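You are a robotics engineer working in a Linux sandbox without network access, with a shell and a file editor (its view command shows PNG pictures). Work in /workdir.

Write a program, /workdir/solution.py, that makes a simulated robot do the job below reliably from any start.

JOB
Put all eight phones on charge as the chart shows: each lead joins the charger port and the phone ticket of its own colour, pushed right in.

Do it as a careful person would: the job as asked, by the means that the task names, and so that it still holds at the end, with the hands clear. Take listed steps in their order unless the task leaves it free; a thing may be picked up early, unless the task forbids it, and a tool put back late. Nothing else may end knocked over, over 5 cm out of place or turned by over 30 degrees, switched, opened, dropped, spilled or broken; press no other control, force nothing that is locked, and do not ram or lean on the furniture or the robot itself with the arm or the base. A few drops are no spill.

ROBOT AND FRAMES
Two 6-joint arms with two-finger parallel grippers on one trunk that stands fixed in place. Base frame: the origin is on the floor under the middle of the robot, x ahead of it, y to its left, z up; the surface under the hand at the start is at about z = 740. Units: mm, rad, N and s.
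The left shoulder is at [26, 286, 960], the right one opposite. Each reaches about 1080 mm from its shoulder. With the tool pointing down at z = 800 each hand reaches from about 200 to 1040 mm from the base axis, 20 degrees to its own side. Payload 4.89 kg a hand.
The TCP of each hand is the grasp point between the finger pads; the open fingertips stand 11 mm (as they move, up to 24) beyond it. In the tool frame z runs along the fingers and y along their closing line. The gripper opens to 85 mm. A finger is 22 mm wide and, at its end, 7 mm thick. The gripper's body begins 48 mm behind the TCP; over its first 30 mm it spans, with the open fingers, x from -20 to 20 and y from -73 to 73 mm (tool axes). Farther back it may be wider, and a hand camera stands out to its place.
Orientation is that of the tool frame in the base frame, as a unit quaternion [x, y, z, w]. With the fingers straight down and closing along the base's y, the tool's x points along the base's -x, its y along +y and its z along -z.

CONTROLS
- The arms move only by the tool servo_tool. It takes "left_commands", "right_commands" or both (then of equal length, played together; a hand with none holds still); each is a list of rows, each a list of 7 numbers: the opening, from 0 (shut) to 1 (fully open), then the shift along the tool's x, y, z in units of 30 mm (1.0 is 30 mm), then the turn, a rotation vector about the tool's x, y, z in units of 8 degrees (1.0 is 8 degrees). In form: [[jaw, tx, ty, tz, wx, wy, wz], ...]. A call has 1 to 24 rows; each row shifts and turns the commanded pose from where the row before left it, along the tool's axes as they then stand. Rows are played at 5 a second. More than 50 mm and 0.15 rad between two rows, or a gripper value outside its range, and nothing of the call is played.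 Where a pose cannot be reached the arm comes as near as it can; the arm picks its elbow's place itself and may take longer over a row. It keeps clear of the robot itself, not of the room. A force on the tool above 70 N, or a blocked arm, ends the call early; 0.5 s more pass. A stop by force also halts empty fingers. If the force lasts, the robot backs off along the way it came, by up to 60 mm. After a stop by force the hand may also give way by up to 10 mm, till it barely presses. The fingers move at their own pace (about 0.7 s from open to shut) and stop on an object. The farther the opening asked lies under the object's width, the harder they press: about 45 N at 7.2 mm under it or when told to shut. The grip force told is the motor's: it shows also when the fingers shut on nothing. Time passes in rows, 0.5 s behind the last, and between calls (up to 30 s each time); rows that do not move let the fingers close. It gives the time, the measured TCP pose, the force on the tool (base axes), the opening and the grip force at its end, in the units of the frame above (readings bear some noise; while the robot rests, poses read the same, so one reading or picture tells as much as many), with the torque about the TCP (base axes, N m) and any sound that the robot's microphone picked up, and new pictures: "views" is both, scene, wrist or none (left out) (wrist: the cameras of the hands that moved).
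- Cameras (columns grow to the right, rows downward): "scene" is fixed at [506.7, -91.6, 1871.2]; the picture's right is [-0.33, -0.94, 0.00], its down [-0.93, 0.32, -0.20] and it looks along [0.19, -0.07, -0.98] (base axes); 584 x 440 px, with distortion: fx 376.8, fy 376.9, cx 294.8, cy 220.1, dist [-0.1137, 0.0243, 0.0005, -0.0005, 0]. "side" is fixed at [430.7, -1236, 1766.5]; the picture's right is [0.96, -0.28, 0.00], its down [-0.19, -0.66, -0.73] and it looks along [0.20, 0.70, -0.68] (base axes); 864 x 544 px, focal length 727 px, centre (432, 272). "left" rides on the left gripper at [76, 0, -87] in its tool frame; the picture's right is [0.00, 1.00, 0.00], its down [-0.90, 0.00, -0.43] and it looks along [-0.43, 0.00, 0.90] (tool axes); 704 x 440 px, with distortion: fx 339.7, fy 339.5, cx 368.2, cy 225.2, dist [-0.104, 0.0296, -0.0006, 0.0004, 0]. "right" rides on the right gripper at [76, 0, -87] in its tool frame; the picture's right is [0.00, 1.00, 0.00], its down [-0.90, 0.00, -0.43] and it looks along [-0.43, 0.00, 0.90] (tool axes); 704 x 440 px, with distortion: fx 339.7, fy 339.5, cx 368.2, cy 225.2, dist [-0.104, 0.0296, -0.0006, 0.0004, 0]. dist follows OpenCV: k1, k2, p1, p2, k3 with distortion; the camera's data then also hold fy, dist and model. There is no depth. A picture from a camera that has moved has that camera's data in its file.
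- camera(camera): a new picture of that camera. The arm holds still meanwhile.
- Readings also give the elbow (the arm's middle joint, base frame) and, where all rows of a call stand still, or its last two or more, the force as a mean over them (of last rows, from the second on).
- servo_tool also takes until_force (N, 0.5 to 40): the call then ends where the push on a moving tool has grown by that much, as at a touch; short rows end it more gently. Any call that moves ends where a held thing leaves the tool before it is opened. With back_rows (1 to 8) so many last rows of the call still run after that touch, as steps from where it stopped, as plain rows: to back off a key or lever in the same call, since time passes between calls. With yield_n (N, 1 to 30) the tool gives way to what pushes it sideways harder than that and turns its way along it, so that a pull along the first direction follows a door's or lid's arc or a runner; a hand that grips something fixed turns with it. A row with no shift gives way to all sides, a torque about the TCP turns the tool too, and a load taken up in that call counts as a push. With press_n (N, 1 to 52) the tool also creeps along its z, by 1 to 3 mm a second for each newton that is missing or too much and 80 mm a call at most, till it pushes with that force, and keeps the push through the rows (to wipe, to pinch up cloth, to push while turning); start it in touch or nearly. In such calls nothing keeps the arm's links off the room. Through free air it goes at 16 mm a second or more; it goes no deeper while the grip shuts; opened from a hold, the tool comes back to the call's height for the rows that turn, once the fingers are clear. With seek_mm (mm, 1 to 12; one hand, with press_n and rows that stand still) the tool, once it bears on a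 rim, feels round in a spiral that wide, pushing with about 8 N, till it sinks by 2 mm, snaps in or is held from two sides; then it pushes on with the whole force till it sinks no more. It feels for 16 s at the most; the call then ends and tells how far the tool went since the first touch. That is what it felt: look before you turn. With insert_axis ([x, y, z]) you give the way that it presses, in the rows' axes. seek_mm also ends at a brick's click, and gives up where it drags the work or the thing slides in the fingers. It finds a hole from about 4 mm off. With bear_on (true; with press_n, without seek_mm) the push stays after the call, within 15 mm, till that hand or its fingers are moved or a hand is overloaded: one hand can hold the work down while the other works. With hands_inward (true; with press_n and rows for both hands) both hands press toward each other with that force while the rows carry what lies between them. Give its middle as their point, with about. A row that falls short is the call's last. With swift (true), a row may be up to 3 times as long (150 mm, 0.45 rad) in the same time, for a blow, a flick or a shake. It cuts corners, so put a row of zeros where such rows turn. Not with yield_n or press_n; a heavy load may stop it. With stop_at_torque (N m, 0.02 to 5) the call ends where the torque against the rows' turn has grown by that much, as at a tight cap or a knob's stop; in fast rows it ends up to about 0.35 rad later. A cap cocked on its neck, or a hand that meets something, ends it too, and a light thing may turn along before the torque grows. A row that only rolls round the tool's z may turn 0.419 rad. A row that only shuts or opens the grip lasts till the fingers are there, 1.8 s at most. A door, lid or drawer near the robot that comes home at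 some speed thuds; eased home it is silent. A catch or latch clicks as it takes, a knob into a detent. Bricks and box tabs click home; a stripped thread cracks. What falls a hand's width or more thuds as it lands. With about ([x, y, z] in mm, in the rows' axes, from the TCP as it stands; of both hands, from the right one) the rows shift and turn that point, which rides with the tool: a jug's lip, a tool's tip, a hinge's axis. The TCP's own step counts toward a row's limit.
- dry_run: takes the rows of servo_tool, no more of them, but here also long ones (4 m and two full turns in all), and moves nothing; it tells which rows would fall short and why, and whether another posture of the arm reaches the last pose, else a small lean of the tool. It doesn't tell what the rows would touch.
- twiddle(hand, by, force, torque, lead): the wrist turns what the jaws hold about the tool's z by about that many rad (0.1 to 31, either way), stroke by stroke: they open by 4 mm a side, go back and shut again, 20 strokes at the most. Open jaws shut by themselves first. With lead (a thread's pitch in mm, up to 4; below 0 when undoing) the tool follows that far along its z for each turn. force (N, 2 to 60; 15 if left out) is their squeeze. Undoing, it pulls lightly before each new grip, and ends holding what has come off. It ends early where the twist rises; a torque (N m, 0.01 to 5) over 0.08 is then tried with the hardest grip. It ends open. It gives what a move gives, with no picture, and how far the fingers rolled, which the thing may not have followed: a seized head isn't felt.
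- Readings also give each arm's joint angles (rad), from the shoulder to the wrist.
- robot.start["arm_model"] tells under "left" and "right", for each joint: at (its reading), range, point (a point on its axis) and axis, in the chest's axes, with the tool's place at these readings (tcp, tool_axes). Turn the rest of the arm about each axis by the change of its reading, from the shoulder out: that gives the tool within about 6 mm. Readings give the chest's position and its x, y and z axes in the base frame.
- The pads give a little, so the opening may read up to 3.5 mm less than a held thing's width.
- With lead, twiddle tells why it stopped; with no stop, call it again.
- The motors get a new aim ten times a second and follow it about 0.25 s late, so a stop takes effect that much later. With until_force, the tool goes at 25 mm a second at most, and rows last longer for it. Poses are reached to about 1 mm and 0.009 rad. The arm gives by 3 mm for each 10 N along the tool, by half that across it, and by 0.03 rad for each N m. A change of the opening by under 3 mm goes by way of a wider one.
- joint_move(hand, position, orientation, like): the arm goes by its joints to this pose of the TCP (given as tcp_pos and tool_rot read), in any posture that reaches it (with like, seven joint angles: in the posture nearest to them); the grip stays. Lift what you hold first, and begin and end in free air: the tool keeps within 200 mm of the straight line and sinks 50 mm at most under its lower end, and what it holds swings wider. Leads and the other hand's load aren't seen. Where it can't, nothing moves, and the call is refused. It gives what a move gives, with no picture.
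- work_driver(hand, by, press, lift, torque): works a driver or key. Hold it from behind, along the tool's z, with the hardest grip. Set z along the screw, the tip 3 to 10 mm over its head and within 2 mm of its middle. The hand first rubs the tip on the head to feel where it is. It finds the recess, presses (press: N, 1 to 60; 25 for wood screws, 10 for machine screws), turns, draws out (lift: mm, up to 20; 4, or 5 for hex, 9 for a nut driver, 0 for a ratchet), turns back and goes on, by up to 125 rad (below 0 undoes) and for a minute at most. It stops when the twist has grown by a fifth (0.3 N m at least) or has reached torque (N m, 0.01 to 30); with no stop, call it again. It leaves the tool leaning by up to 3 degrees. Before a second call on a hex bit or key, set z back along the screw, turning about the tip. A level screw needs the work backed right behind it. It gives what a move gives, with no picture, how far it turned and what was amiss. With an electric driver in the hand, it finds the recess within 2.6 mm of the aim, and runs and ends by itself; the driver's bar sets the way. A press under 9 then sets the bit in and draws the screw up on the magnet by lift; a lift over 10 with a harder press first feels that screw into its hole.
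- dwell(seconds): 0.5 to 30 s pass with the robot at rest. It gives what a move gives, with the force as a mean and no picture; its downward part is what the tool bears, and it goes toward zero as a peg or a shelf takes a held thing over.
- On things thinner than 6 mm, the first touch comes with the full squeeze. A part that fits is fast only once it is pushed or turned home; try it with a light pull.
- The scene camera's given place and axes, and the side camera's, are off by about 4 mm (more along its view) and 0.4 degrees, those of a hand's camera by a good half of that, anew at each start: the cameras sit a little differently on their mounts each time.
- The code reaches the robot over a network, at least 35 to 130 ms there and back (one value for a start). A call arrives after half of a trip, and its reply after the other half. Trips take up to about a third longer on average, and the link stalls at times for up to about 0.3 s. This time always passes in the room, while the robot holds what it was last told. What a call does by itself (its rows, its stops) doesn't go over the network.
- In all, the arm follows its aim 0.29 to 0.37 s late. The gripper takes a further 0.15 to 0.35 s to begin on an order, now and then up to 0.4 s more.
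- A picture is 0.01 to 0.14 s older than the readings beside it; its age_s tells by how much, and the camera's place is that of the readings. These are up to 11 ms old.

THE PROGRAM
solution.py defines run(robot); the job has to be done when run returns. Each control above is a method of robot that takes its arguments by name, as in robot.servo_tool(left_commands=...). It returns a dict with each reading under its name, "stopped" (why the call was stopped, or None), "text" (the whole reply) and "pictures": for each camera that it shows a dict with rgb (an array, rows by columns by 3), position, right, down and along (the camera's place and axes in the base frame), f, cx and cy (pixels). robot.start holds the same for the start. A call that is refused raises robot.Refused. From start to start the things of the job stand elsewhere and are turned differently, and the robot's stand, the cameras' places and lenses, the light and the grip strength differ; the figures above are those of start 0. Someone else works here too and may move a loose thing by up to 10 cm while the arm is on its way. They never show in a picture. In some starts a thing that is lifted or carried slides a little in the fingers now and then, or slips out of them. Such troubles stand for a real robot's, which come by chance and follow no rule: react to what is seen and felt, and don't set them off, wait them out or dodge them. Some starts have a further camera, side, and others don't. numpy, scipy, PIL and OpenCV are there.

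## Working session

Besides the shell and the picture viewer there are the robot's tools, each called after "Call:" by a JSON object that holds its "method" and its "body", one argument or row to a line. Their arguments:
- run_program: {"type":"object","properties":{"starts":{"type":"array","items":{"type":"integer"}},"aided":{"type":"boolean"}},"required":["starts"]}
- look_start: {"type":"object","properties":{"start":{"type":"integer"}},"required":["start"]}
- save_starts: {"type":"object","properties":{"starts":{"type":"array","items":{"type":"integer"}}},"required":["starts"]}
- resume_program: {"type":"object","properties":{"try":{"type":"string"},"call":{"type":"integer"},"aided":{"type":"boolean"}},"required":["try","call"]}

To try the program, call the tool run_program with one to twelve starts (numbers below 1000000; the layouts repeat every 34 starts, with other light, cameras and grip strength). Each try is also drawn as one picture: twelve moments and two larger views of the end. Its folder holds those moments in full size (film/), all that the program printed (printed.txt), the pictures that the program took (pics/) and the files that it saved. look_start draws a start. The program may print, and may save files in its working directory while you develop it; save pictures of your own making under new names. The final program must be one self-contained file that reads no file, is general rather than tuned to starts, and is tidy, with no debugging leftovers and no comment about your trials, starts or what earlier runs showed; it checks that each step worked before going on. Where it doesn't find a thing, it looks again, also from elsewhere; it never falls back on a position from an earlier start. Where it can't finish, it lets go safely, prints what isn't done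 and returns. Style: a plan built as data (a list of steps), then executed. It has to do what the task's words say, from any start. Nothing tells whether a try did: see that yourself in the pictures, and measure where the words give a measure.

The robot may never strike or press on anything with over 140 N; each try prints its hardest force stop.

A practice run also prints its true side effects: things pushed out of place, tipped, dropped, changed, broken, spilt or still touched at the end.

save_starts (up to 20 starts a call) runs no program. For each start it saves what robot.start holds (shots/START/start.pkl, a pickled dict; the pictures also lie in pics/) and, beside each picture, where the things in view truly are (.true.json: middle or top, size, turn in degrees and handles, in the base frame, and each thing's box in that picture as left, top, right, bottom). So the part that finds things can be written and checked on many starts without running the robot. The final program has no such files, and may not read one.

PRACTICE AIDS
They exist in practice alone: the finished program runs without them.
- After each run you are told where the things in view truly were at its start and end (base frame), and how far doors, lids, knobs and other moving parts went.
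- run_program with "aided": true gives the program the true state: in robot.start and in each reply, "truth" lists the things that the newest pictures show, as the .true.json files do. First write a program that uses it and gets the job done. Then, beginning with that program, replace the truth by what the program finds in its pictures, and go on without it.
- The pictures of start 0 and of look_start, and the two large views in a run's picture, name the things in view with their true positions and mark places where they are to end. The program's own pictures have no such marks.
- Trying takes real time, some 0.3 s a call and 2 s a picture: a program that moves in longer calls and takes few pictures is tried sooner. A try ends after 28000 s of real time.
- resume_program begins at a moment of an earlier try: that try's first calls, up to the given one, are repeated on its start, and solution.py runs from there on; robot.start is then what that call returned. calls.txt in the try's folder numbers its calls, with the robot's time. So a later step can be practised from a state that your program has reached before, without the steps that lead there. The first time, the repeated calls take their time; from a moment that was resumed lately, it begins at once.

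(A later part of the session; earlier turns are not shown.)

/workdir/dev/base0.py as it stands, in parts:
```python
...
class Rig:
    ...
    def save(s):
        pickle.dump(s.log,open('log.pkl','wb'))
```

Call:
{"method": "run_program", "body": {
  "starts": [0]
}}

```text
start 0: the program ran to its end; ended at 30 s after 27 calls; force stops 0; side effects: none; picture: runs/003_start0/film.png
truly, at the start (base frame, mm): orange lead middle [769.0, -44.0, 779.0]; orange usb plug middle [799.0, 29.0, 744.0], turned -23.0 degrees; orange phone plug middle [832.0, 15.0, 743.0], turned -23.0 degrees; red lead middle [598.0, 37.0, 742.0]; red usb plug middle [598.0, 138.0, 744.0], turned -11.0 degrees; red phone plug middle [634.0, 134.0, 744.0], turned -11.0 degrees; yellow lead middle [710.0, -320.0, 742.0]; yellow usb plug middle [697.0, -420.0, 744.0], turned -176.0 degrees; yellow phone plug middle [733.0, -417.0, 743.0], turned -175.0 degrees; blue lead middle [709.0, 116.0, 742.0]; blue usb plug middle [677.0, 212.0, 744.0], turned 8.0 degrees; blue phone plug middle [712.0, 217.0, 743.0], turned 8.0 degrees; green lead middle [742.0, -607.0, 742.0]; green usb plug middle [775.0, -703.0, 744.0], turned -151.0 degrees; green phone plug middle [807.0, -688.0, 744.0], turned -151.0 degrees; pink lead middle [619.0, -240.0, 742.0]
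truly, at the end (base frame, mm): orange lead middle [765.0, -43.0, 776.0]; orange usb plug middle [799.0, 29.0, 745.0], turned -23.0 degrees; orange phone plug middle [832.0, 15.0, 744.0], turned -24.0 degrees; red lead middle [598.0, 37.0, 742.0]; red usb plug middle [598.0, 138.0, 744.0], turned -11.0 degrees; red phone plug middle [634.0, 134.0, 744.0], turned -11.0 degrees; yellow lead middle [710.0, -320.0, 742.0]; yellow usb plug middle [697.0, -420.0, 744.0], turned -176.0 degrees; yellow phone plug middle [733.0, -417.0, 743.0], turned -175.0 degrees; blue lead middle [709.0, 116.0, 742.0]; blue usb plug middle [677.0, 212.0, 744.0], turned 8.0 degrees; blue phone plug middle [712.0, 217.0, 743.0], turned 8.0 degrees; green lead middle [742.0, -607.0, 742.0]; green usb plug middle [775.0, -703.0, 744.0], turned -151.0 degrees; green phone plug middle [807.0, -688.0, 744.0], turned -151.0 degrees; pink lead middle [619.0, -240.0, 742.0]
ght joints allow a turn about the tool's z of: [2.793, -3.142]
chest position: [-0.2, -0.1, 960.0]
chest axes: [[1.0, 0.0001, 0.0001], [-0.0001, 1.0, 0.0], [-0.0001, 0.0, 1.0]]
  [pic real 1.7s]
taken
dict_keys(['stopped', 'text', 'taken', 'pictures'])
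  [4 rows, real 1.6s, t=3.5] None [740.9, -290.8, 800.3] [1.1, -0.5, 0.4] 85.2 0.1
   err [ 0.9 -0.8  0.3] [ 0.11 -0.11  0.  ]
  [pic real 1.5s]
  [3 rows, real 1.2s, t=4.9] None [738.7, -200.7, 790.9] [0.3, 0.0, 0.2] 85.2 0.1
   err [-1.3 -0.7  0.9] [-0.09 -0.04 -0.13]
  [pic real 1.7s]
  [1 rows, real 0.9s, t=5.8] None [740.2, -199.7, 789.9] [-0.3, -0.7, 0.3] 85.2 0.0
   err [ 0.2  0.3 -0.1] [ 0.02 -0.04 -0.11]
  [pic real 1.7s]
  [2 rows, real 3.0s, t=7.5] None [739.5, -109.8, 789.2] [0.1, -0.7, 0.2] 30.3 0.0
   err [-0.5  0.2 -0.8] [ 0.19 -0.04  0.27]
  [pic real 1.7s]
  [3 rows, real 3.3s, t=9.5] None [740.4, -109.8, 880.0] [-0.8, 0.5, -0.2] 85.1 0.0
   err [0.4 0.2 0. ] [-0.27 -0.04  0.19]
  [3 rows, real 1.1s, t=10.7] None [830.2, -110.1, 850.1] [0.1, -0.4, 0.0] 85.1 0.1
   err [ 0.2 -0.1  0.1] [0.11 0.04 0.02]
  [pic real 1.8s]
  [4 rows, real 1.6s, t=12.4] None [828.7, -260.7, 850.7] [0.8, 0.8, -0.9] 85.1 0.1
   err [-1.3 -0.7  0.7] [ 0.25 -0.07 -0.06]
  [pic real 2.0s]
  [4 rows, real 1.4s, t=14.0] None [829.5, -399.4, 849.7] [-0.7, -0.8, 0.4] 85.1 0.0
   err [-0.5  0.6 -0.3] [-0.14  0.04  0.09]
  [pic real 1.6s]
  [12 rows, real 2.9s, t=17.1] None [714.8, -419.7, 850.2] [0.6, 0.9, -0.5] 85.1 0.1
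   err [-0.2  0.3  0.2] [-0.08  0.08 -0.16]
  [pic real 1.8s]
  [2 rows, real 1.1s, t=18.3] None [715.3, -419.7, 780.7] [0.4, -0.1, 0.8] 85.1 0.1
   err [0.3 0.3 0.7] [-0.16 -0.   -0.  ]
  [pic real 1.9s]
  [12 rows, real 2.6s, t=21.4] None [715.7, -419.9, 850.0] [-0.2, -0.4, -1.0] 85.1 0.0
   err [0.7 0.1 0. ] [ 0.11 -0.23  0.  ]
  [12 rows, real 2.8s, t=24.4] None [619.4, -160.2, 779.3] [0.7, 0.3, 0.3] 85.1 0.0
   err [-0.6 -0.2 -0.7] [ 0.16 -0.   -0.16]
  [pic real 1.8s]
  [23 rows, real 4.2s, t=29.8] None [619.9, -159.9, 780.0] [0.1, 0.5, 0.1] 85.1 0.1
   err [-0.1  0.1  0. ] [ 0.    0.   -0.16]
  [pic real 1.8s]
{'stopped': None, 'text': 'right hand would fall short: row 1, 2, 3 (row 1: joint 6 at its end (1 is at the shoulder); short by 1.0 mm and 0.122 rad; another posture of the arm reaches the last pose)', 'right hand would fall short': 'row 1, 2, 3 (row 1: joint 6 at its end (1 is at the shoulder); short by 1.0 mm and 0.122 rad; another posture of the arm reaches the last pose)', 'pictures': {}}
```

```bash
cd /workdir; ls -R | grep -v '^000' | head -20; ls -d */
```

```text
.:
dev
pics
runs
shots
solution.py
start0
tmp

./dev:
base0.py

./pics:

./runs:
003_start0

./runs/003_start0:
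calls.txt
film
dev/
pics/
runs/
shots/
start0/
tmp/
```

```bash
cd /workdir/runs/003_start0; ls . pics film; head -50 printed.txt; head -5 calls.txt | cut -c1-300; cd /workdir; cat > tmp/mm.py <<'E'
import sys,cv2,numpy as np
# mm.py out cols scale files...
out=sys.argv[1]; c=int(sys.argv[2]); s=float(sys.argv[3]); fs=sys.argv[4:]
ims=[]
for f in fs:
    im=cv2.imread(f)
    if ims: im=cv2.resize(im,ims[0].shape[1::-1],interpolation=cv2.INTER_CUBIC if s>1 else cv2.INTER_AREA)
    else: im=cv2.resize(im,None,fx=s,fy=s,interpolation=cv2.INTER_CUBIC if s>1 else cv2.INTER_AREA)
    cv2.putText(im,f.split('/')[-1][:-4],(5,18),0,0.55,(0,255,255),2); ims.append(im)
while len(ims)%c: ims.append(np.zeros_like(ims[0]))
cv2.imwrite(out,np.vstack([np.hstack(ims[i:i+c]) for i in range(0,len(ims),c)]))
E
python3 tmp/mm.py tmp/a.png 2 1.0 $(ls runs/003_start0/pics/*right.png | sed -n '2,4p;6,8p'); python3 tmp/mm.py tmp/b.png 2 1.0 $(ls runs/003_start0/pics/*right.png | sed -n '9,14p')
```

```text
.:
calls.txt
film
film.png
log.pkl
pics
printed.txt
solution.py

film:
00_0s.png
01_6s.png
02_6s.png
03_12s.png
04_12s.png
05_18s.png
06_18s.png
07_24s.png
08_24s.png
09_30s.png
10_30s.png
11_30s.png

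pics:
000_left.json
000_left.png
000_right.json
000_right.png
000_scene.json
000_scene.png
000_side.json
000_side.png
002_right.json
002_right.png
004_right.json
004_right.png
006_right.json
006_right.png
009_right.json
009_right.png
011_right.json
011_right.png
014_right.json
014_right.png
017_right.json
017_right.png
019_right.json
019_right.png
021_right.json
021_right.png
024_right.json
024_right.png
028_right.json
028_right.png
031_right.json
031_right.png
  [6 rows, real 1.8s, t=1.9] None [690.2, -198.6, 899.4] [-0.4, -0.1, 0.9] 85.2 0.0
   err [ 0.2  1.4 -0.6] [-0.11  0.23  0.  ]
time: 1.9
left_tcp_pos: [536.8, 161.0, 1096.4]
left_tool_rot: [0.0, 1.0, 0.0, 0.0]
left_contact_force: [-0.8, 0.0, -0.2]
left_ft_torque: [0.0, 0.01, 0.02]
left_grip_width: 85.1
left_grip_force: 0.0
left_joint angles: [0.248, 0.086, 0.0, 1.6, 1.686, 1.571, 0.248]
left_elbow: [90.9, 403.7, 1382.6]
right_tcp_pos: [690.2, -198.6, 899.4]
right_tool_rot: [0.0, 1.0, -0.001, -0.002]
right_contact_force: [-0.4, -0.1, 0.9]
right_ft_torque: [0.0, 0.0, 0.02]
right_grip_width: 85.2
right_grip_force: 0.0
right_joint angles: [0.136, 0.52, 0.0, 1.55, 2.065, 1.573, 0.136]
right_elbow: [268.1, -380.3, 1332.6]
right joints allow a turn about the tool's z of: [2.793, -3.142]
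chest position: [-0.2, -0.1, 960.0]
chest axes: [[1.0, 0.0001, 0.0001], [-0.0001, 1.0, 0.0], [-0.0001, 0.0, 1.0]]
  [pic real 1.7s]
taken
dict_keys(['stopped', 'text', 'taken', 'pictures'])
  [4 rows, real 1.6s, t=3.5] None [740.9, -290.8, 800.3] [1.1, -0.5, 0.4] 85.2 0.1
   err [ 0.9 -0.8  0.3] [ 0.11 -0.11  0.  ]
  [pic real 1.5s]
  [3 rows, real 1.2s, t=4.9] None [738.7, -200.7, 790.9] [0.3, 0.0, 0.2] 85.2 0.1
   err [-1.3 -0.7  0.9] [-0.09 -0.04 -0.13]
  [pic real 1.7s]
  [1 rows, real 0.9s, t=5.8] None [740.2, -199.7, 789.9] [-0.3, -0.7, 0.3] 85.2 0.0
   err [ 0.2  0.3 -0.1] [ 0.02 -0.04 -0.11]
  [pic real 1.7s]
  [2 rows, real 3.0s, t=7.5] None [739.5, -109.8, 789.2] [0.1, -0.7, 0.2] 30.3 0.0
   err [-0.5  0.2 -0.8] [ 0.19 -0.04  0.27]
  [pic real 1.7s]
  [3 rows, real 3.3s, t=9.5] None [740.4, -109.8, 880.0] [-0.8, 0.5, -0.2] 85.1 0.0
   err [0.4 0.2 0. ] [-0.27 -0.04  0.19]
  [3 rows, real 1.1s, t=10.7] None [830.2, -110.1, 850.1] [0.1, -0.4, 0.0] 85.1 0.1
   err [ 0.2 -0.1  0.1] [0.11 0.04 0.02]
  [pic real 1.8s]
  [4 rows, real 1.6s, t=12.4] None [828.7, -260.7, 850.7] [0.8, 0.8, -0.9] 85.1 0.1
   err [-1.3 -0.7  0.7] [ 0.25 -0.07 -0.06]
  [pic real 2.0s]
  [4 rows, real 1.4s, t=14.0] None [829.5, -399.4, 849.7] [-0.7, -0.8, 0.4] 85.1 0.0
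   err [-0.5  0.6 -0.3] [-0.14  0.04  0.09]
  [pic real 1.6s]
  [12 rows, real 2.9s, t=17.1] None [714.8, -419.7, 850.2] [0.6, 0.9, -0.5] 85.1 0.1
   err [-0.2  0.3  0.2] [-0.08  0.08 -0.16]
1 1.9 s servo_tool
2 2.0 s camera
3 3.5 s servo_tool
4 3.6 s camera
5 4.9 s servo_tool
```

View /workdir/tmp/a.png

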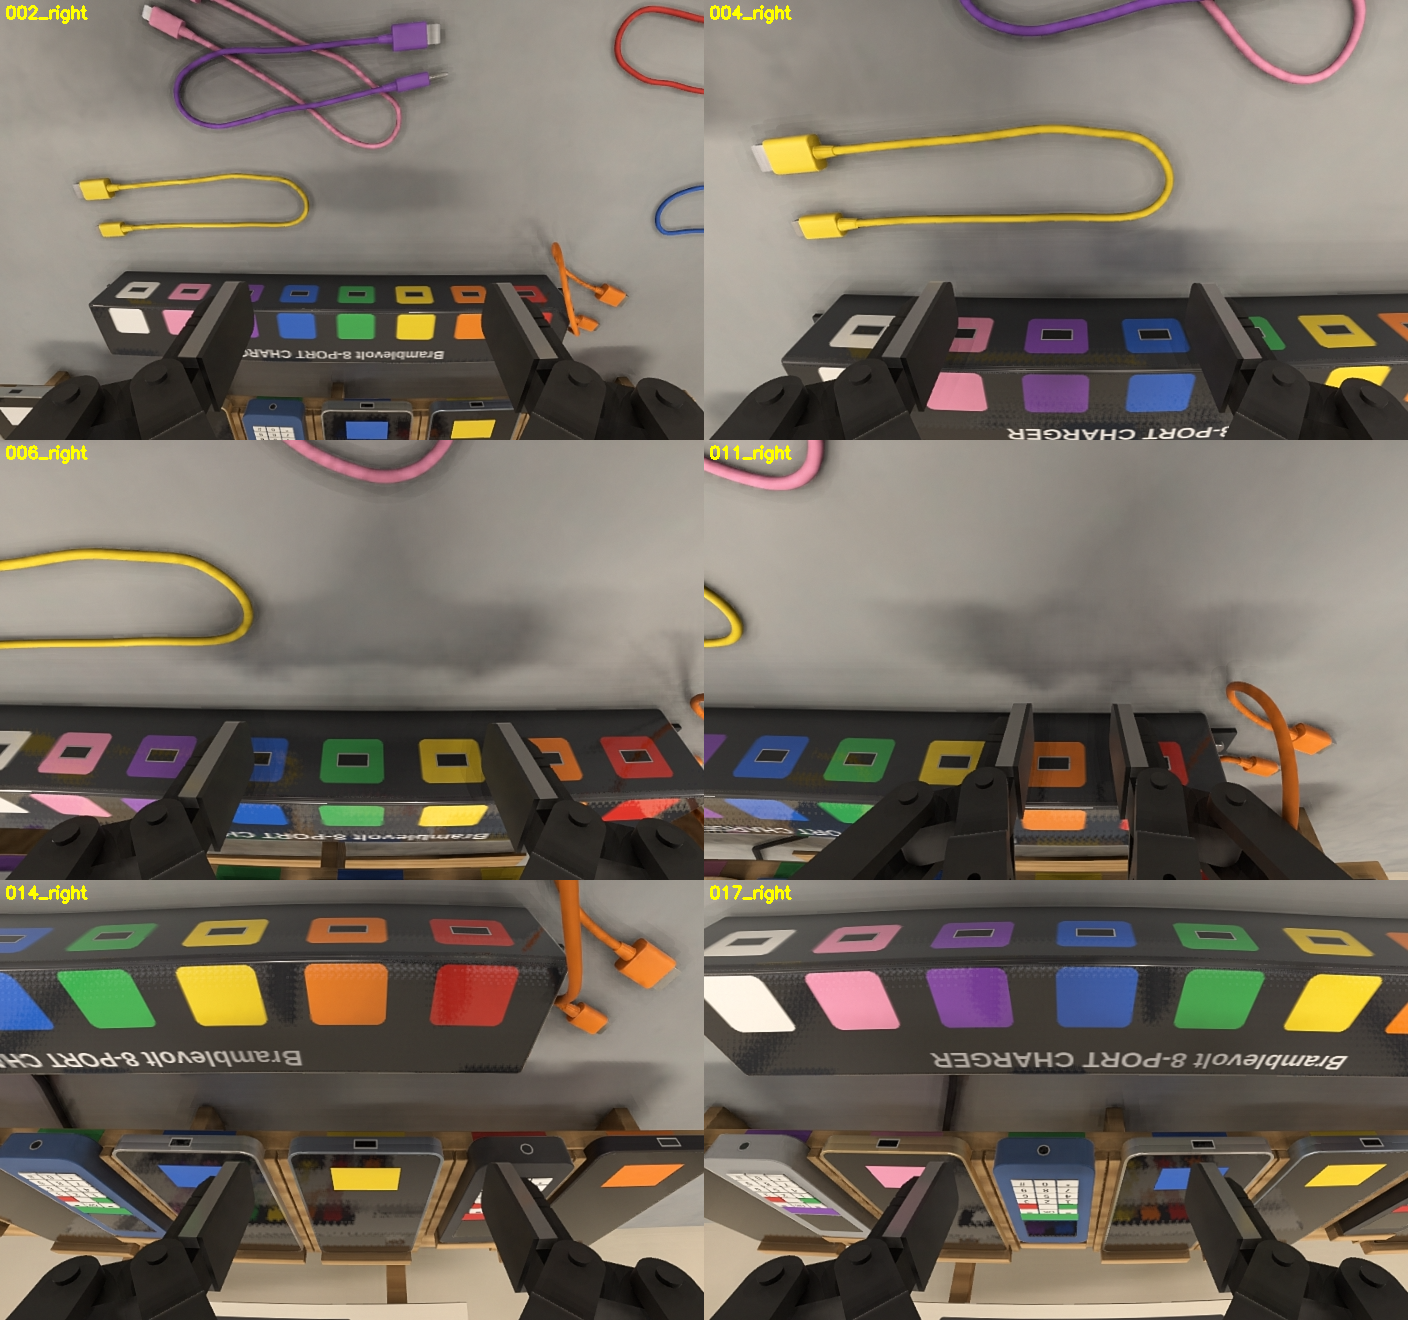

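View /workdir/tmp/b.png

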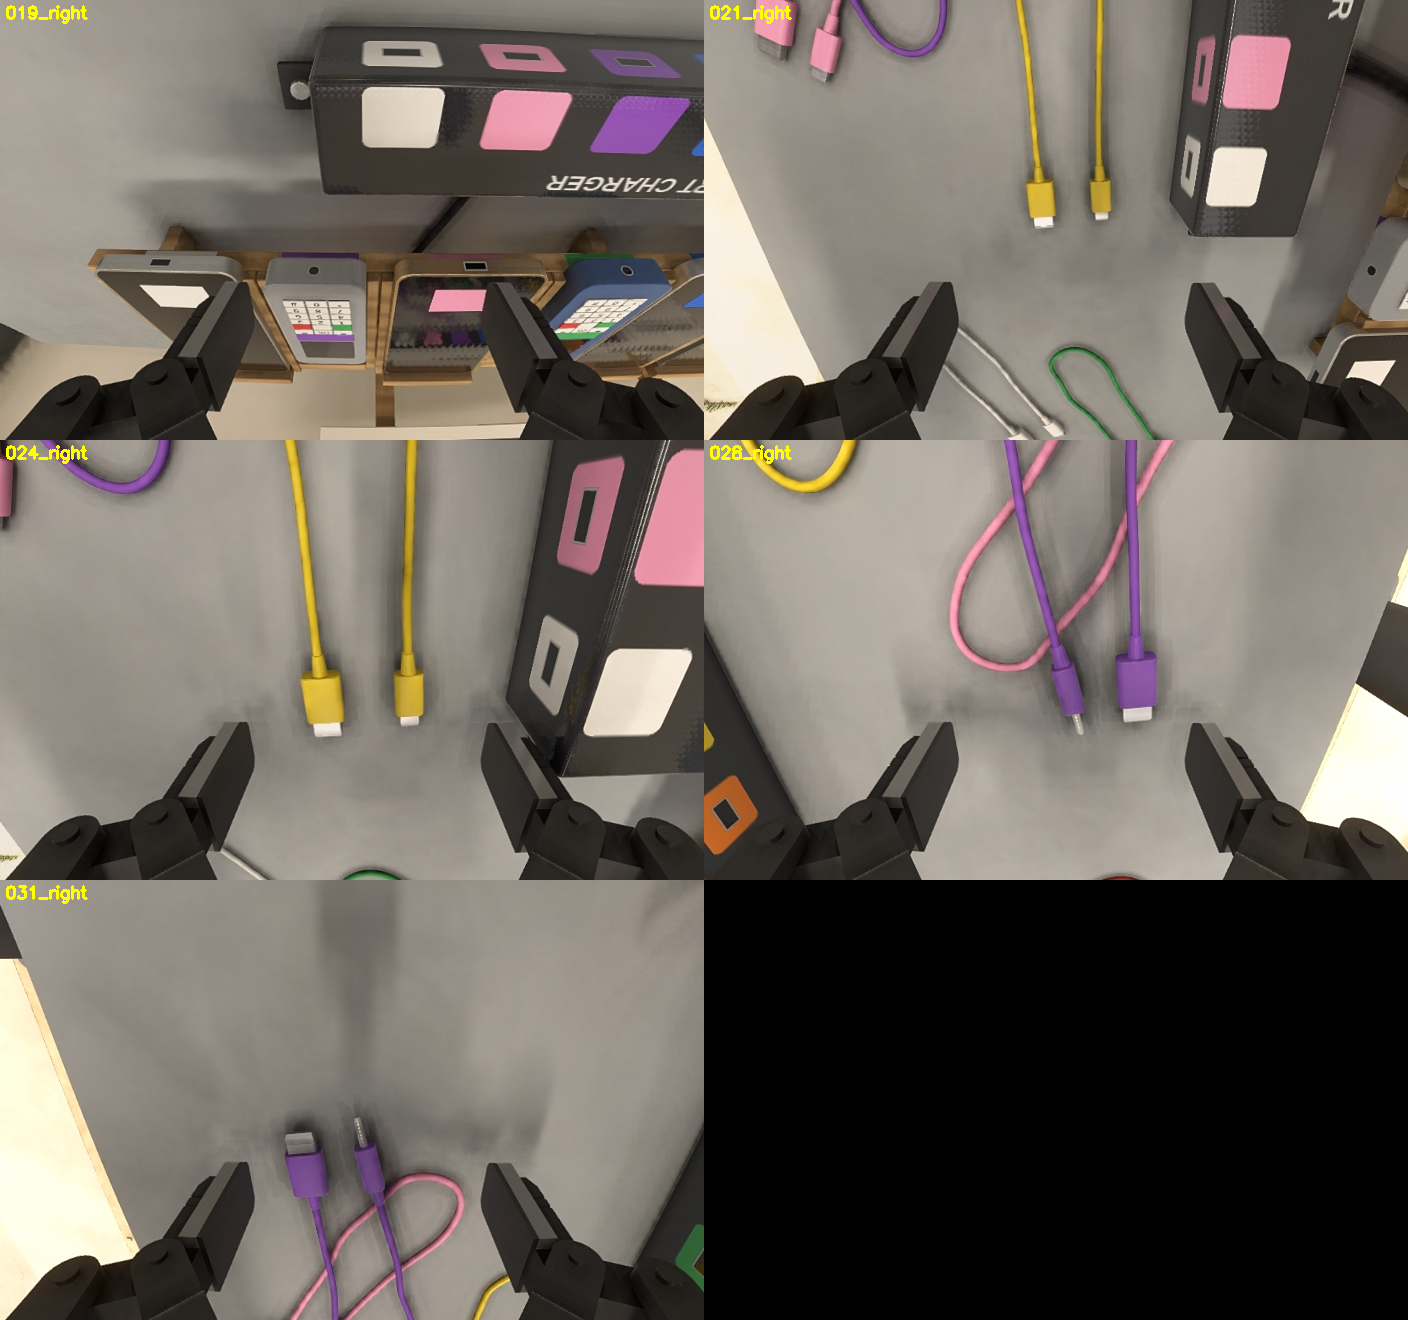

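```bash
cd /workdir; P=runs/003_start0/pics; python3 - <<'E'
import cv2,numpy as np
P='runs/003_start0/pics/'
def c(f,x,y,w,h,s): return cv2.resize(cv2.imread(P+f+'_right.png')[y:y+h,x:x+w],None,fx=s,fy=s,interpolation=cv2.INTER_CUBIC)
r1=np.hstack([c('006',300,280,200,110,4),c('014',300,230,200,110,4)])
r2=np.hstack([c('017',320,230,200,110,4),c('019',140,235,200,110,4)])
r3=np.hstack([c('024',270,200,200,110,4),c('028',300,190,200,110,4)])
cv2.imwrite('tmp/a.png',np.vstack([r1,r2,r3]))
E
python3 - <<'E'
import pickle,numpy as np
from scipy.spatial.transform import Rotation as Rot
L=pickle.load(open('/workdir/runs/003_start0/log.pkl','rb'))
for r in L:
    if 'right_tcp_pos' in r: p=np.array(r['right_tcp_pos']);R=Rot.from_quat(r['right_tool_rot']).as_matrix()
    if r.get('pictures'):
        c=r['pictures']['right']; C=np.array([c['right'],c['down'],c['along']]).T
        print(np.round(R.T@(c['position']-p),2),np.round(Rot.from_matrix(R.T@C).as_euler('xyz',degrees=True),3),c['position'],c['along'],c['age_s'])
E
```

```text
[ 7.635e+01 -7.000e-02 -8.710e+01] [-2.5564e+01 -1.2000e-02  9.0041e+01] [ 614.2 -198.5  986.8] [ 0.4279 -0.0023 -0.9038] 0.095
[ 76.03   0.37 -86.95] [-2.5556e+01 -7.4000e-02  9.0024e+01] [ 664.7 -290.6  887.1] [ 4.332e-01  5.000e-04 -9.013e-01] 0.088
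[ 76.33   0.17 -87.23] [-2.5507e+01 -3.4000e-02  8.9999e+01] [ 637.1 -200.2  846.7] [ 0.7138 -0.0033 -0.7004] 0.089
[ 7.604e+01  2.000e-02 -8.745e+01] [-2.5499e+01 -7.8000e-02  8.9991e+01] [ 638.8 -199.5  846. ] [ 0.7137 -0.0023 -0.7005] 0.089
[ 76.04   0.25 -87.45] [-2.5511e+01 -8.5000e-02  9.0056e+01] [ 638.1 -110.2  845.3] [ 0.7138  0.0038 -0.7003] 0.092
[ 75.79   0.24 -87.66] [-25.435  -0.105  90.093] [ 724.5 -110.   897.6] [ 0.7704 -0.0008 -0.6375] 0.101
[ 75.83   0.19 -87.58] [-25.449  -0.136  89.969] [ 722.9 -260.6  897.9] [ 0.7718  0.     -0.6358] 0.087
[ 75.93  -0.15 -87.84] [-25.414  -0.153  90.053] [ 723.6 -399.6  897.3] [ 0.7702 -0.0032 -0.6378] 0.099
[ 75.78  -0.54 -87.31] [-25.574   0.107  89.953] [ 714.6 -343.8  937.4] [-5.000e-04 -4.330e-01 -9.015e-01] 0.081
[ 75.75  -0.5  -87.11] [-2.5527e+01 -2.3000e-02  9.0017e+01] [ 714.8 -343.7  867.6] [-5.000e-04 -4.335e-01 -9.012e-01] 0.071
[ 75.46   0.69 -87.41] [-25.442   0.     90.067] [ 618.5 -235.9  866.5] [ 0.0017  0.4321 -0.9018] 0.074
[ 75.5   -0.81 -87.4 ] [-2.5479e+01  4.9000e-02  8.9948e+01] [619.3 -84.4 867.4] [-1.000e-04 -4.302e-01 -9.028e-01] 0.09
```

View /workdir/tmp/a.png

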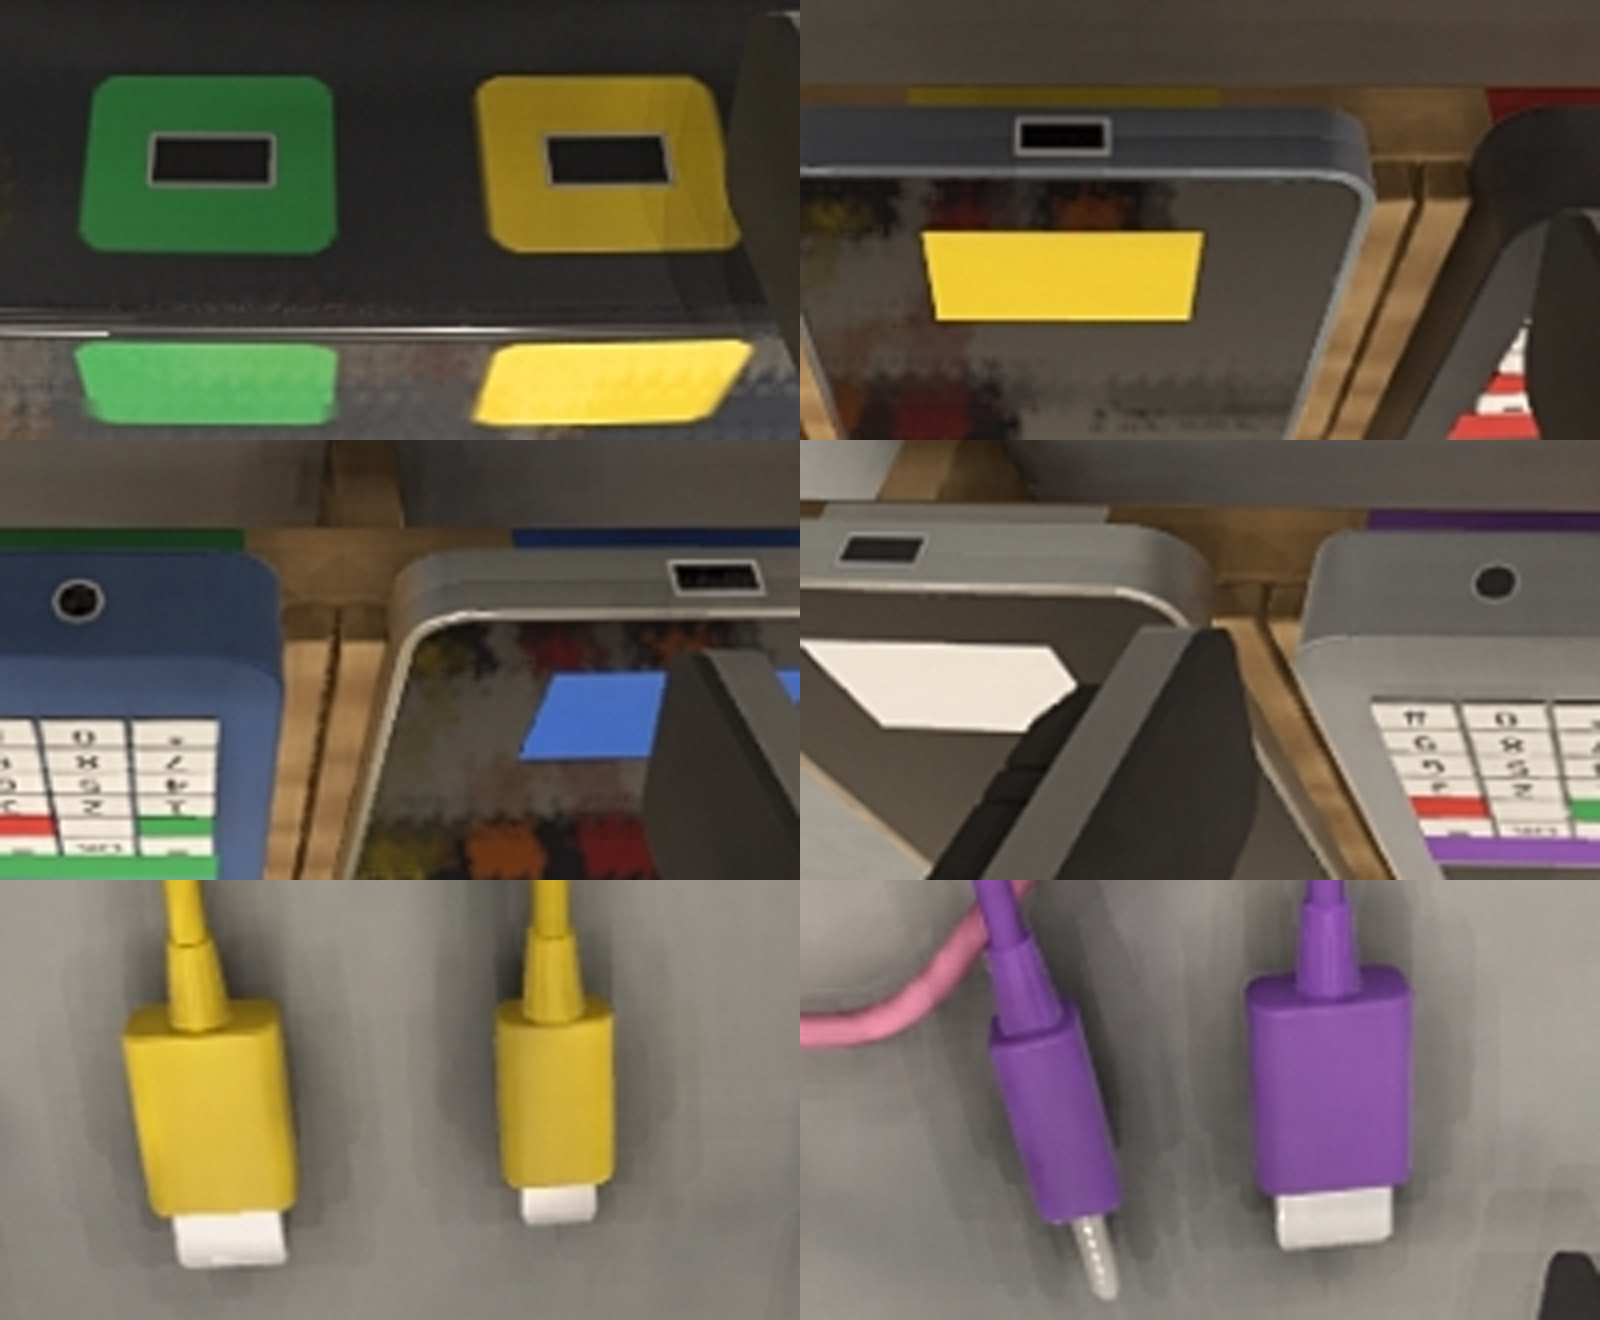

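```bash
cd /workdir; cat > dev/geo.py <<'E'
import numpy as np, cv2, json, glob
from scipy.spatial.transform import Rotation as Rot
from scipy.optimize import least_squares
class Cam:
    def __init__(s,d,rgb=None):
        s.p=np.array(d['position'],float); M=np.array([d['right'],d['down'],d['along']],float).T
        u,_,v=np.linalg.svd(M); s.R=u@v
        s.f=np.array([d['f'],d.get('fy',d['f'])]); s.c=np.array([d['cx'],d['cy']]); s.k=np.array(d.get('dist',[0]*5),float)
        s.rgb=d.get('rgb',rgb); s.p0,s.R0=s.p.copy(),s.R.copy()
    def fix(s,m):
        s.p=s.p0+s.R0@m[:3]; s.R=s.R0@Rot.from_rotvec(m[3:6]/100).as_matrix(); return s
    def px(s,P):
        Q=(np.asarray(P,float)-s.p)@s.R; x=Q[...,0]/Q[...,2]; y=Q[...,1]/Q[...,2]; r=x*x+y*y; k=s.k
        g=1+k[0]*r+k[1]*r*r+k[4]*r**3
        return np.stack([x*g+2*k[2]*x*y+k[3]*(r+2*x*x),y*g+k[2]*(r+2*y*y)+2*k[3]*x*y],-1)*s.f+s.c
    def ray(s,uv):
        K=np.array([[s.f[0],0,s.c[0]],[0,s.f[1],s.c[1]],[0,0,1]])
        q=cv2.undistortPointsIter(np.array(uv,float).reshape(-1,1,2),K,s.k,None,None,(3,30,1e-9)).reshape(-1,2)
        d=np.c_[q,np.ones(len(q))]@s.R.T; return d/np.linalg.norm(d,axis=1)[:,None]
    def rect(s,o,a,b,wa,wb,ppm):
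        A,B=np.meshgrid(np.arange(-wa,wa,1/ppm),np.arange(-wb,wb,1/ppm))
        uv=s.px(np.array(o)+A[...,None]*np.array(a)+B[...,None]*np.array(b)).astype(np.float32)
        return cv2.remap(s.rgb,uv[...,0],uv[...,1],cv2.INTER_CUBIC)
def load(f):
    return Cam(json.load(open(f[:-4]+'.json')),cv2.imread(f)[...,::-1].copy())
def tri(cs,uvs):
    A=np.zeros((3,3));b=np.zeros(3)
    for c,uv in zip(cs,uvs):
        d=c.ray(uv)[0];M=np.eye(3)-np.outer(d,d);A+=M;b+=M@c.p
    return np.linalg.solve(A,b)
E
cat > tmp/t1.py <<'E'
import sys; sys.path.insert(0,'dev')
from geo import *
P='runs/003_start0/pics/'
C={n:load(P+n+'_right.png') for n in '002 004 006 011 014 017 019 021 024'.split()}
print(tri([C['002'],C['006'],C['011'],C['017']],[(357,294),(353,320),(155,319),(512,55)]))
print(tri([C['002'],C['006'],C['014']],[(532,294),(637,316),(470,53)]))
print(tri([C['002'],C['004'],C['019']],[(137,291),(165,331),(402,53)]))
print('phones')
print(tri([C['002'],C['014'],C['017']],[(470,405),(366,263),(630,263)]))
print(tri([C['002'],C['014'],C['017']],[(367,405),(181,262),(499,264)]))
print(tri([C['002'],C['014'],C['017'],C['019']],[(272,407),(36,264),(339,270),(627,270)]))
print(tri([C['017'],C['019']],[(184,263),(476,266)]))
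print(tri([C['017'],C['019']],[(40,266),(314,270)]))
print(tri([C['002'],C['019']],[(18,391),(160,262)]))
E
python3 tmp/t1.py
```

```text
[ 775.67057434 -207.57205157  771.42842334]
[777.41088537 -70.56093774 770.85814837]
[ 776.57933376 -387.81440242  770.69908499]
phones
[ 877.24197107 -111.20994632  797.783793  ]
[ 855.79498036 -199.42717117  811.58072287]
[ 856.22931549 -274.9413772   814.27609841]
[ 856.97148899 -349.48248449  811.17922332]
[ 856.37206432 -424.93894107  814.11454229]
[ 858.72165147 -502.59351634  808.40269731]
```

```bash
cd /workdir; cat > tmp/t1.py <<'E'
import sys; sys.path.insert(0,'dev')
from geo import *
P='runs/003_start0/pics/'
C={n:load(P+n+'_right.png') for n in '002 004 006 011 014 017 019 021 024'.split()}
def grid(im,wa,wb,ppm,st=10):
    im=im.copy()
    for a in np.arange(-200,201,st):
        x=int(round((a+wa)*ppm)); cv2.line(im,(x,0),(x,8 if a%50 else 16),(255,255,0),1)
        y=int(round((a+wb)*ppm)); cv2.line(im,(0,y),(8 if a else 16,y),(255,255,0),1)
    return im
o=[]
for n in ['006','004']:
    o.append(grid(C[n].rect([776,-229,771],[0,-1,0],[0,0,-1],200,35,4),200,35,4))
for n in ['002','017']:
    o.append(grid(C[n].rect([800,-229,794],[0,-1,0],[-1,0,0],200,35,4),200,35,4))
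o.append(grid(C['014'].rect([856,-129,811],[0,-1,0],[0,0,-1],200,20,4),200,20,4))
o.append(grid(C['017'].rect([856,-279,811],[0,-1,0],[0,0,-1],200,20,4),200,20,4))
cv2.imwrite('tmp/a.png',np.vstack(o)[...,::-1])
E
python3 tmp/t1.py
```

```text
(no output)
```

View /workdir/tmp/a.png

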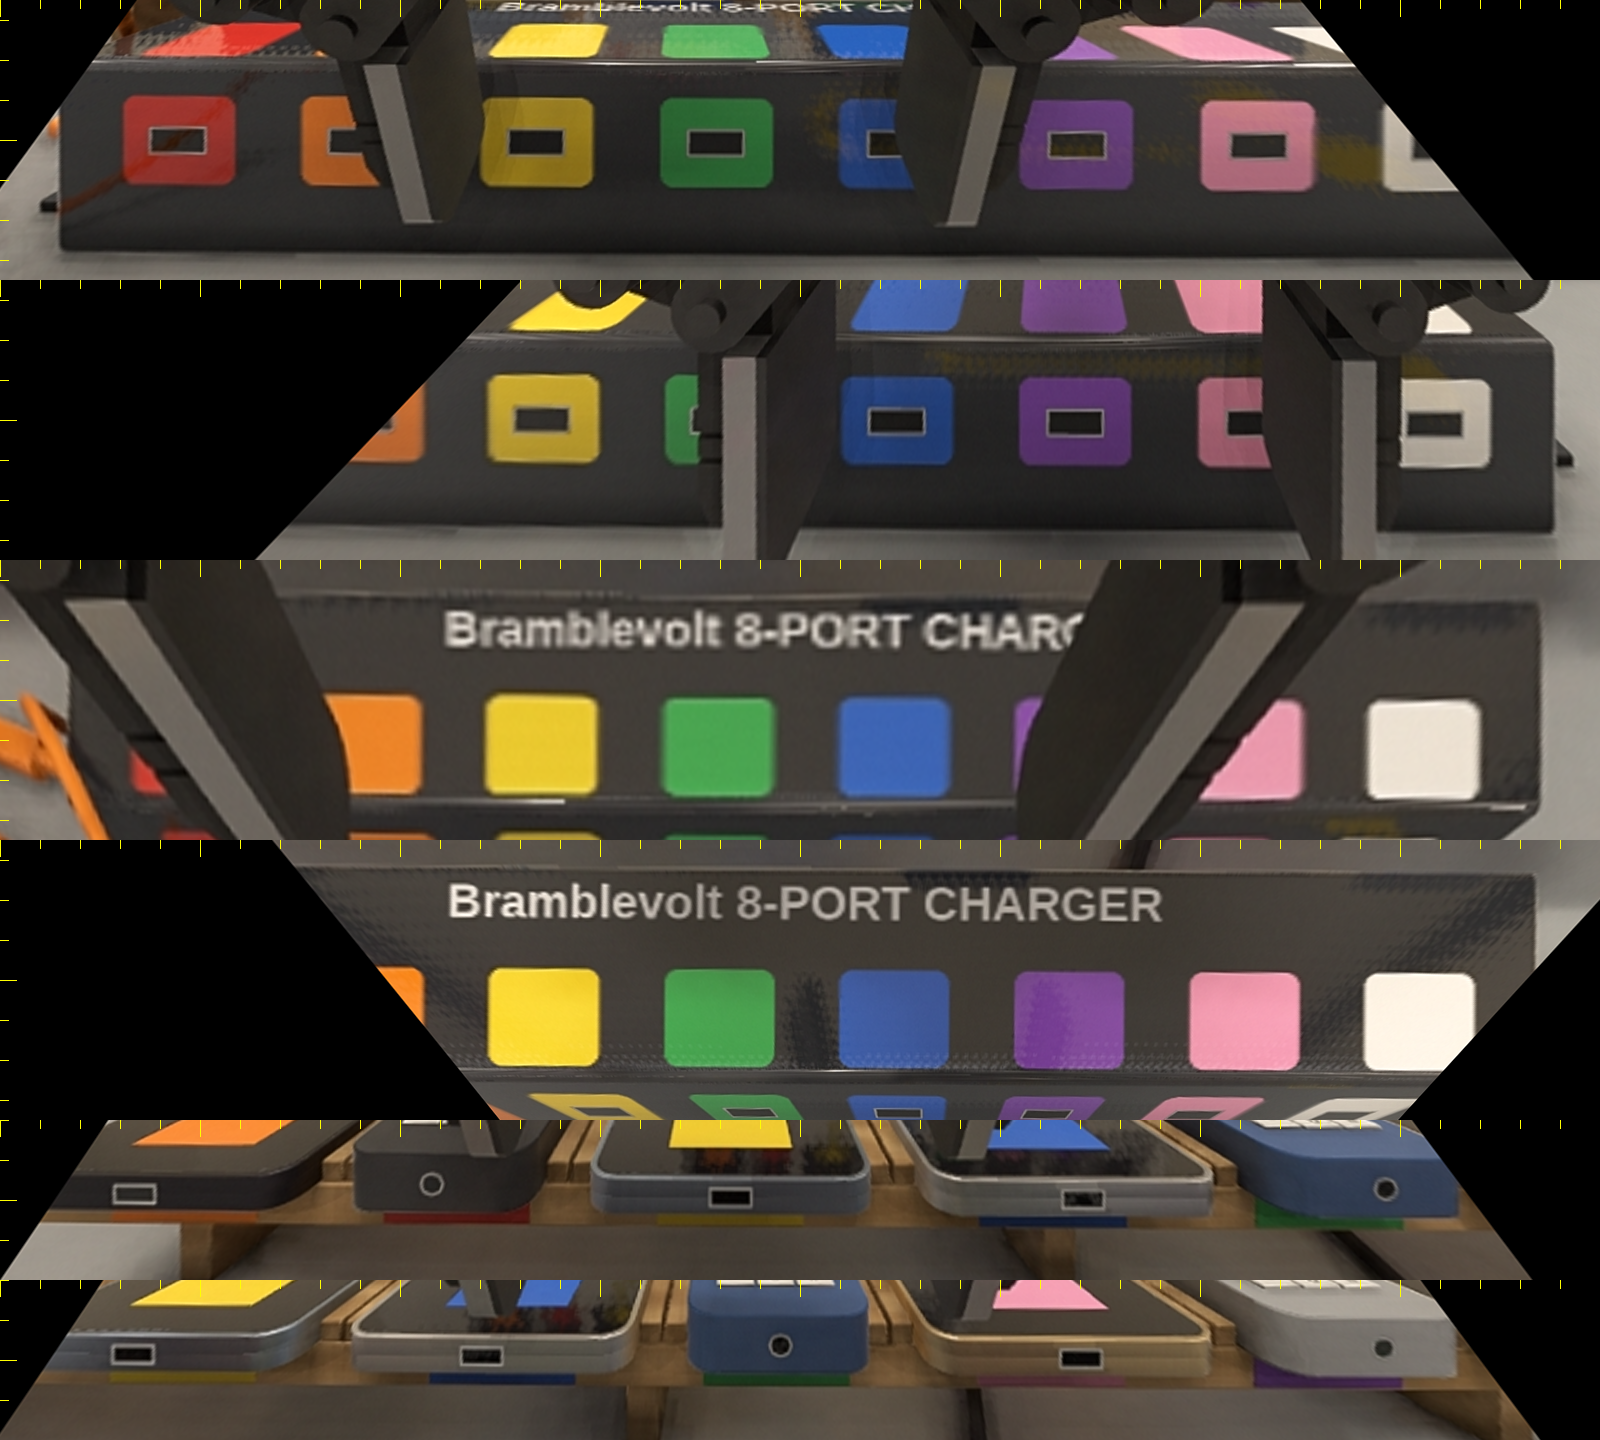

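```bash
cd /workdir; cat >> dev/geo.py <<'E'
def sample(img,uv):
    sh=uv.shape[:-1]; uv=uv.reshape(-1,sh[-1],2).astype(np.float32)
    o=cv2.remap(img,uv[...,0],uv[...,1],cv2.INTER_CUBIC,borderMode=cv2.BORDER_REPLICATE)
    return o.reshape(sh+o.shape[2:])
def outline(w,h,r,step=2.5):
    pts=[]
    for a in np.linspace(-w/2+r,w/2-r,int((w-2*r)/step)+1): pts+=[(a,h/2,0,1),(a,-h/2,0,-1)]
    for b in np.linspace(-h/2+r,h/2-r,int((h-2*r)/step)+1): pts+=[(w/2,b,1,0),(-w/2,b,-1,0)]
    return np.array(pts)
def edges(c,P,N,T,reach):
    u=c.px(P); t=c.px(P+T*.1)-u; n=np.c_[-t[:,1],t[:,0]]; n/=np.linalg.norm(n,axis=1)[:,None]
    n*=np.sign(((c.px(P+N*.1)-u)*n).sum(1))[:,None]
    s=np.arange(-reach-1,reach+1.01,.25)
    pr=sample(c.rgb.astype(np.float32),u[:,None]+s[None,:,None]*n[:,None])
    g=(pr[:,:-4]-pr[:,4:]).sum(2); s=s[2:-2]
    k=np.clip(g.argmax(1),1,len(s)-2); i=np.arange(len(k))
    d=s[k]+.25*np.clip(.5*(g[i,k-1]-g[i,k+1])/(g[i,k-1]-2*g[i,k]+g[i,k+1]-1e-6),-1,1)
    ok=(g[i,k]>25)&(abs(d)<reach)&(u>4).all(1)&(u<np.array(c.rgb.shape[1::-1])-5).all(1)
    return u+d[:,None]*n,n,ok
E
cat > tmp/t2.py <<'E'
import sys; sys.path.insert(0,'dev')
from geo import *
P='runs/003_start0/pics/'
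C=[load(P+n+'_right.png') for n in '002 004 006 009 011 014 017 019 021 024'.split()]
names='x y z yaw pitch fw fh tw th tx tz bias'.split()
x0=np.r_[776,-229,770.5,0,45,28,22,28,24,14,20,0,np.zeros(6)]
def model(x):
    R=Rot.from_euler('z',x[3],degrees=True).as_matrix();Ps=[];Ns=[];Ts=[]
    f=outline(28,22,4);t=outline(28,24,4)
    for i in range(8):
        y=(3.5-i)*x[4]
        Ps+=[np.c_[0*f[:,0],y+f[:,0]*x[5]/28,f[:,1]*x[6]/22],np.c_[x[9]+t[:,1]*x[8]/24,y+t[:,0]*x[7]/28,x[10]+0*t[:,0]]]
        Ns+=[np.c_[0*f[:,0],f[:,2],f[:,3]],np.c_[t[:,3],t[:,2],0*t[:,0]]]
        Ts+=[np.c_[0*f[:,0],f[:,3],f[:,2]],np.c_[t[:,2],t[:,3],0*t[:,0]]]
    return np.vstack(Ps)@R.T+x[:3],np.vstack(Ns)@R.T,np.vstack(Ts)@R.T
x=x0.copy()
for reach in (5,4,3,2,1.5):
    M=model(x);obs=[edges(c.fix(x[-6:]),*M,reach) for c in C]
    def res(x,sp=False):
        Pm=model(x)[0]
        r=[(((c.fix(x[-6:]).px(Pm)-u)*n).sum(1)+x[11])[ok] for c,(u,n,ok) in zip(C,obs)]
        return r if sp else np.concatenate(r+[x[-6:]*.05])
    x=least_squares(res,x,loss='cauchy',f_scale=reach/8).x
    print([round(float(np.median(abs(r))),2) for r in res(x,True)])
print(dict(zip(names,np.round(x,2).tolist())),np.round(x[-6:],2))
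np.save('tmp/x0.npy',x)
R=Rot.from_euler('z',x[3],degrees=True).as_matrix()
o=[]
for k,yy in [(2,22.5),(5,67.5)]: o.append(C[k].rect(x[:3]+R@[0,yy,0],-R[:,1],[0,0,-1],20,12,20))
r2=[]
for k,yy in [(5,117.5),(6,-46),(6,29.5),(7,-196)]: r2.append(C[k].rect(x[:3]+R@[80,yy,41],-R[:,1],[0,0,-1],10,12,20))
im=np.vstack([np.hstack(o),np.hstack(r2)])
for a in range(0,1600,20): cv2.line(im,(a,470),(a,490 if a%100 else 500),(255,255,0),1)
for a in range(0,960,20): cv2.line(im,(790,a),(810 if a%240 else 830,a),(255,255,0),1)
cv2.imwrite('tmp/a.png',im[...,::-1])
E
python3 tmp/t2.py
```

```text
[0.26, 0.27, 1.29, 0.22, 0.34, 0.17, 0.34, 0.5, 0.31, 0.22]
[0.26, 0.25, 1.33, 0.18, 0.3, 0.18, 0.23, 0.35, 0.2, 0.12]
[0.24, 0.22, 1.36, 0.17, 0.27, 0.18, 0.23, 0.28, 0.22, 0.13]
[0.24, 0.22, 1.35, 0.17, 0.26, 0.17, 0.24, 0.15, 0.24, 0.13]
[0.24, 0.21, 1.08, 0.17, 0.23, 0.17, 0.23, 0.12, 0.21, 0.12]
{'x': 774.2, 'y': -230.21, 'z': 770.34, 'yaw': 0.02, 'pitch': 44.91, 'fw': 28.06, 'fh': 22.16, 'tw': 28.18, 'th': 24.98, 'tx': 15.44, 'tz': 20.12, 'bias': 0.04} [-0.49 -2.14 -1.36 -0.05  0.33 -0.49]
```

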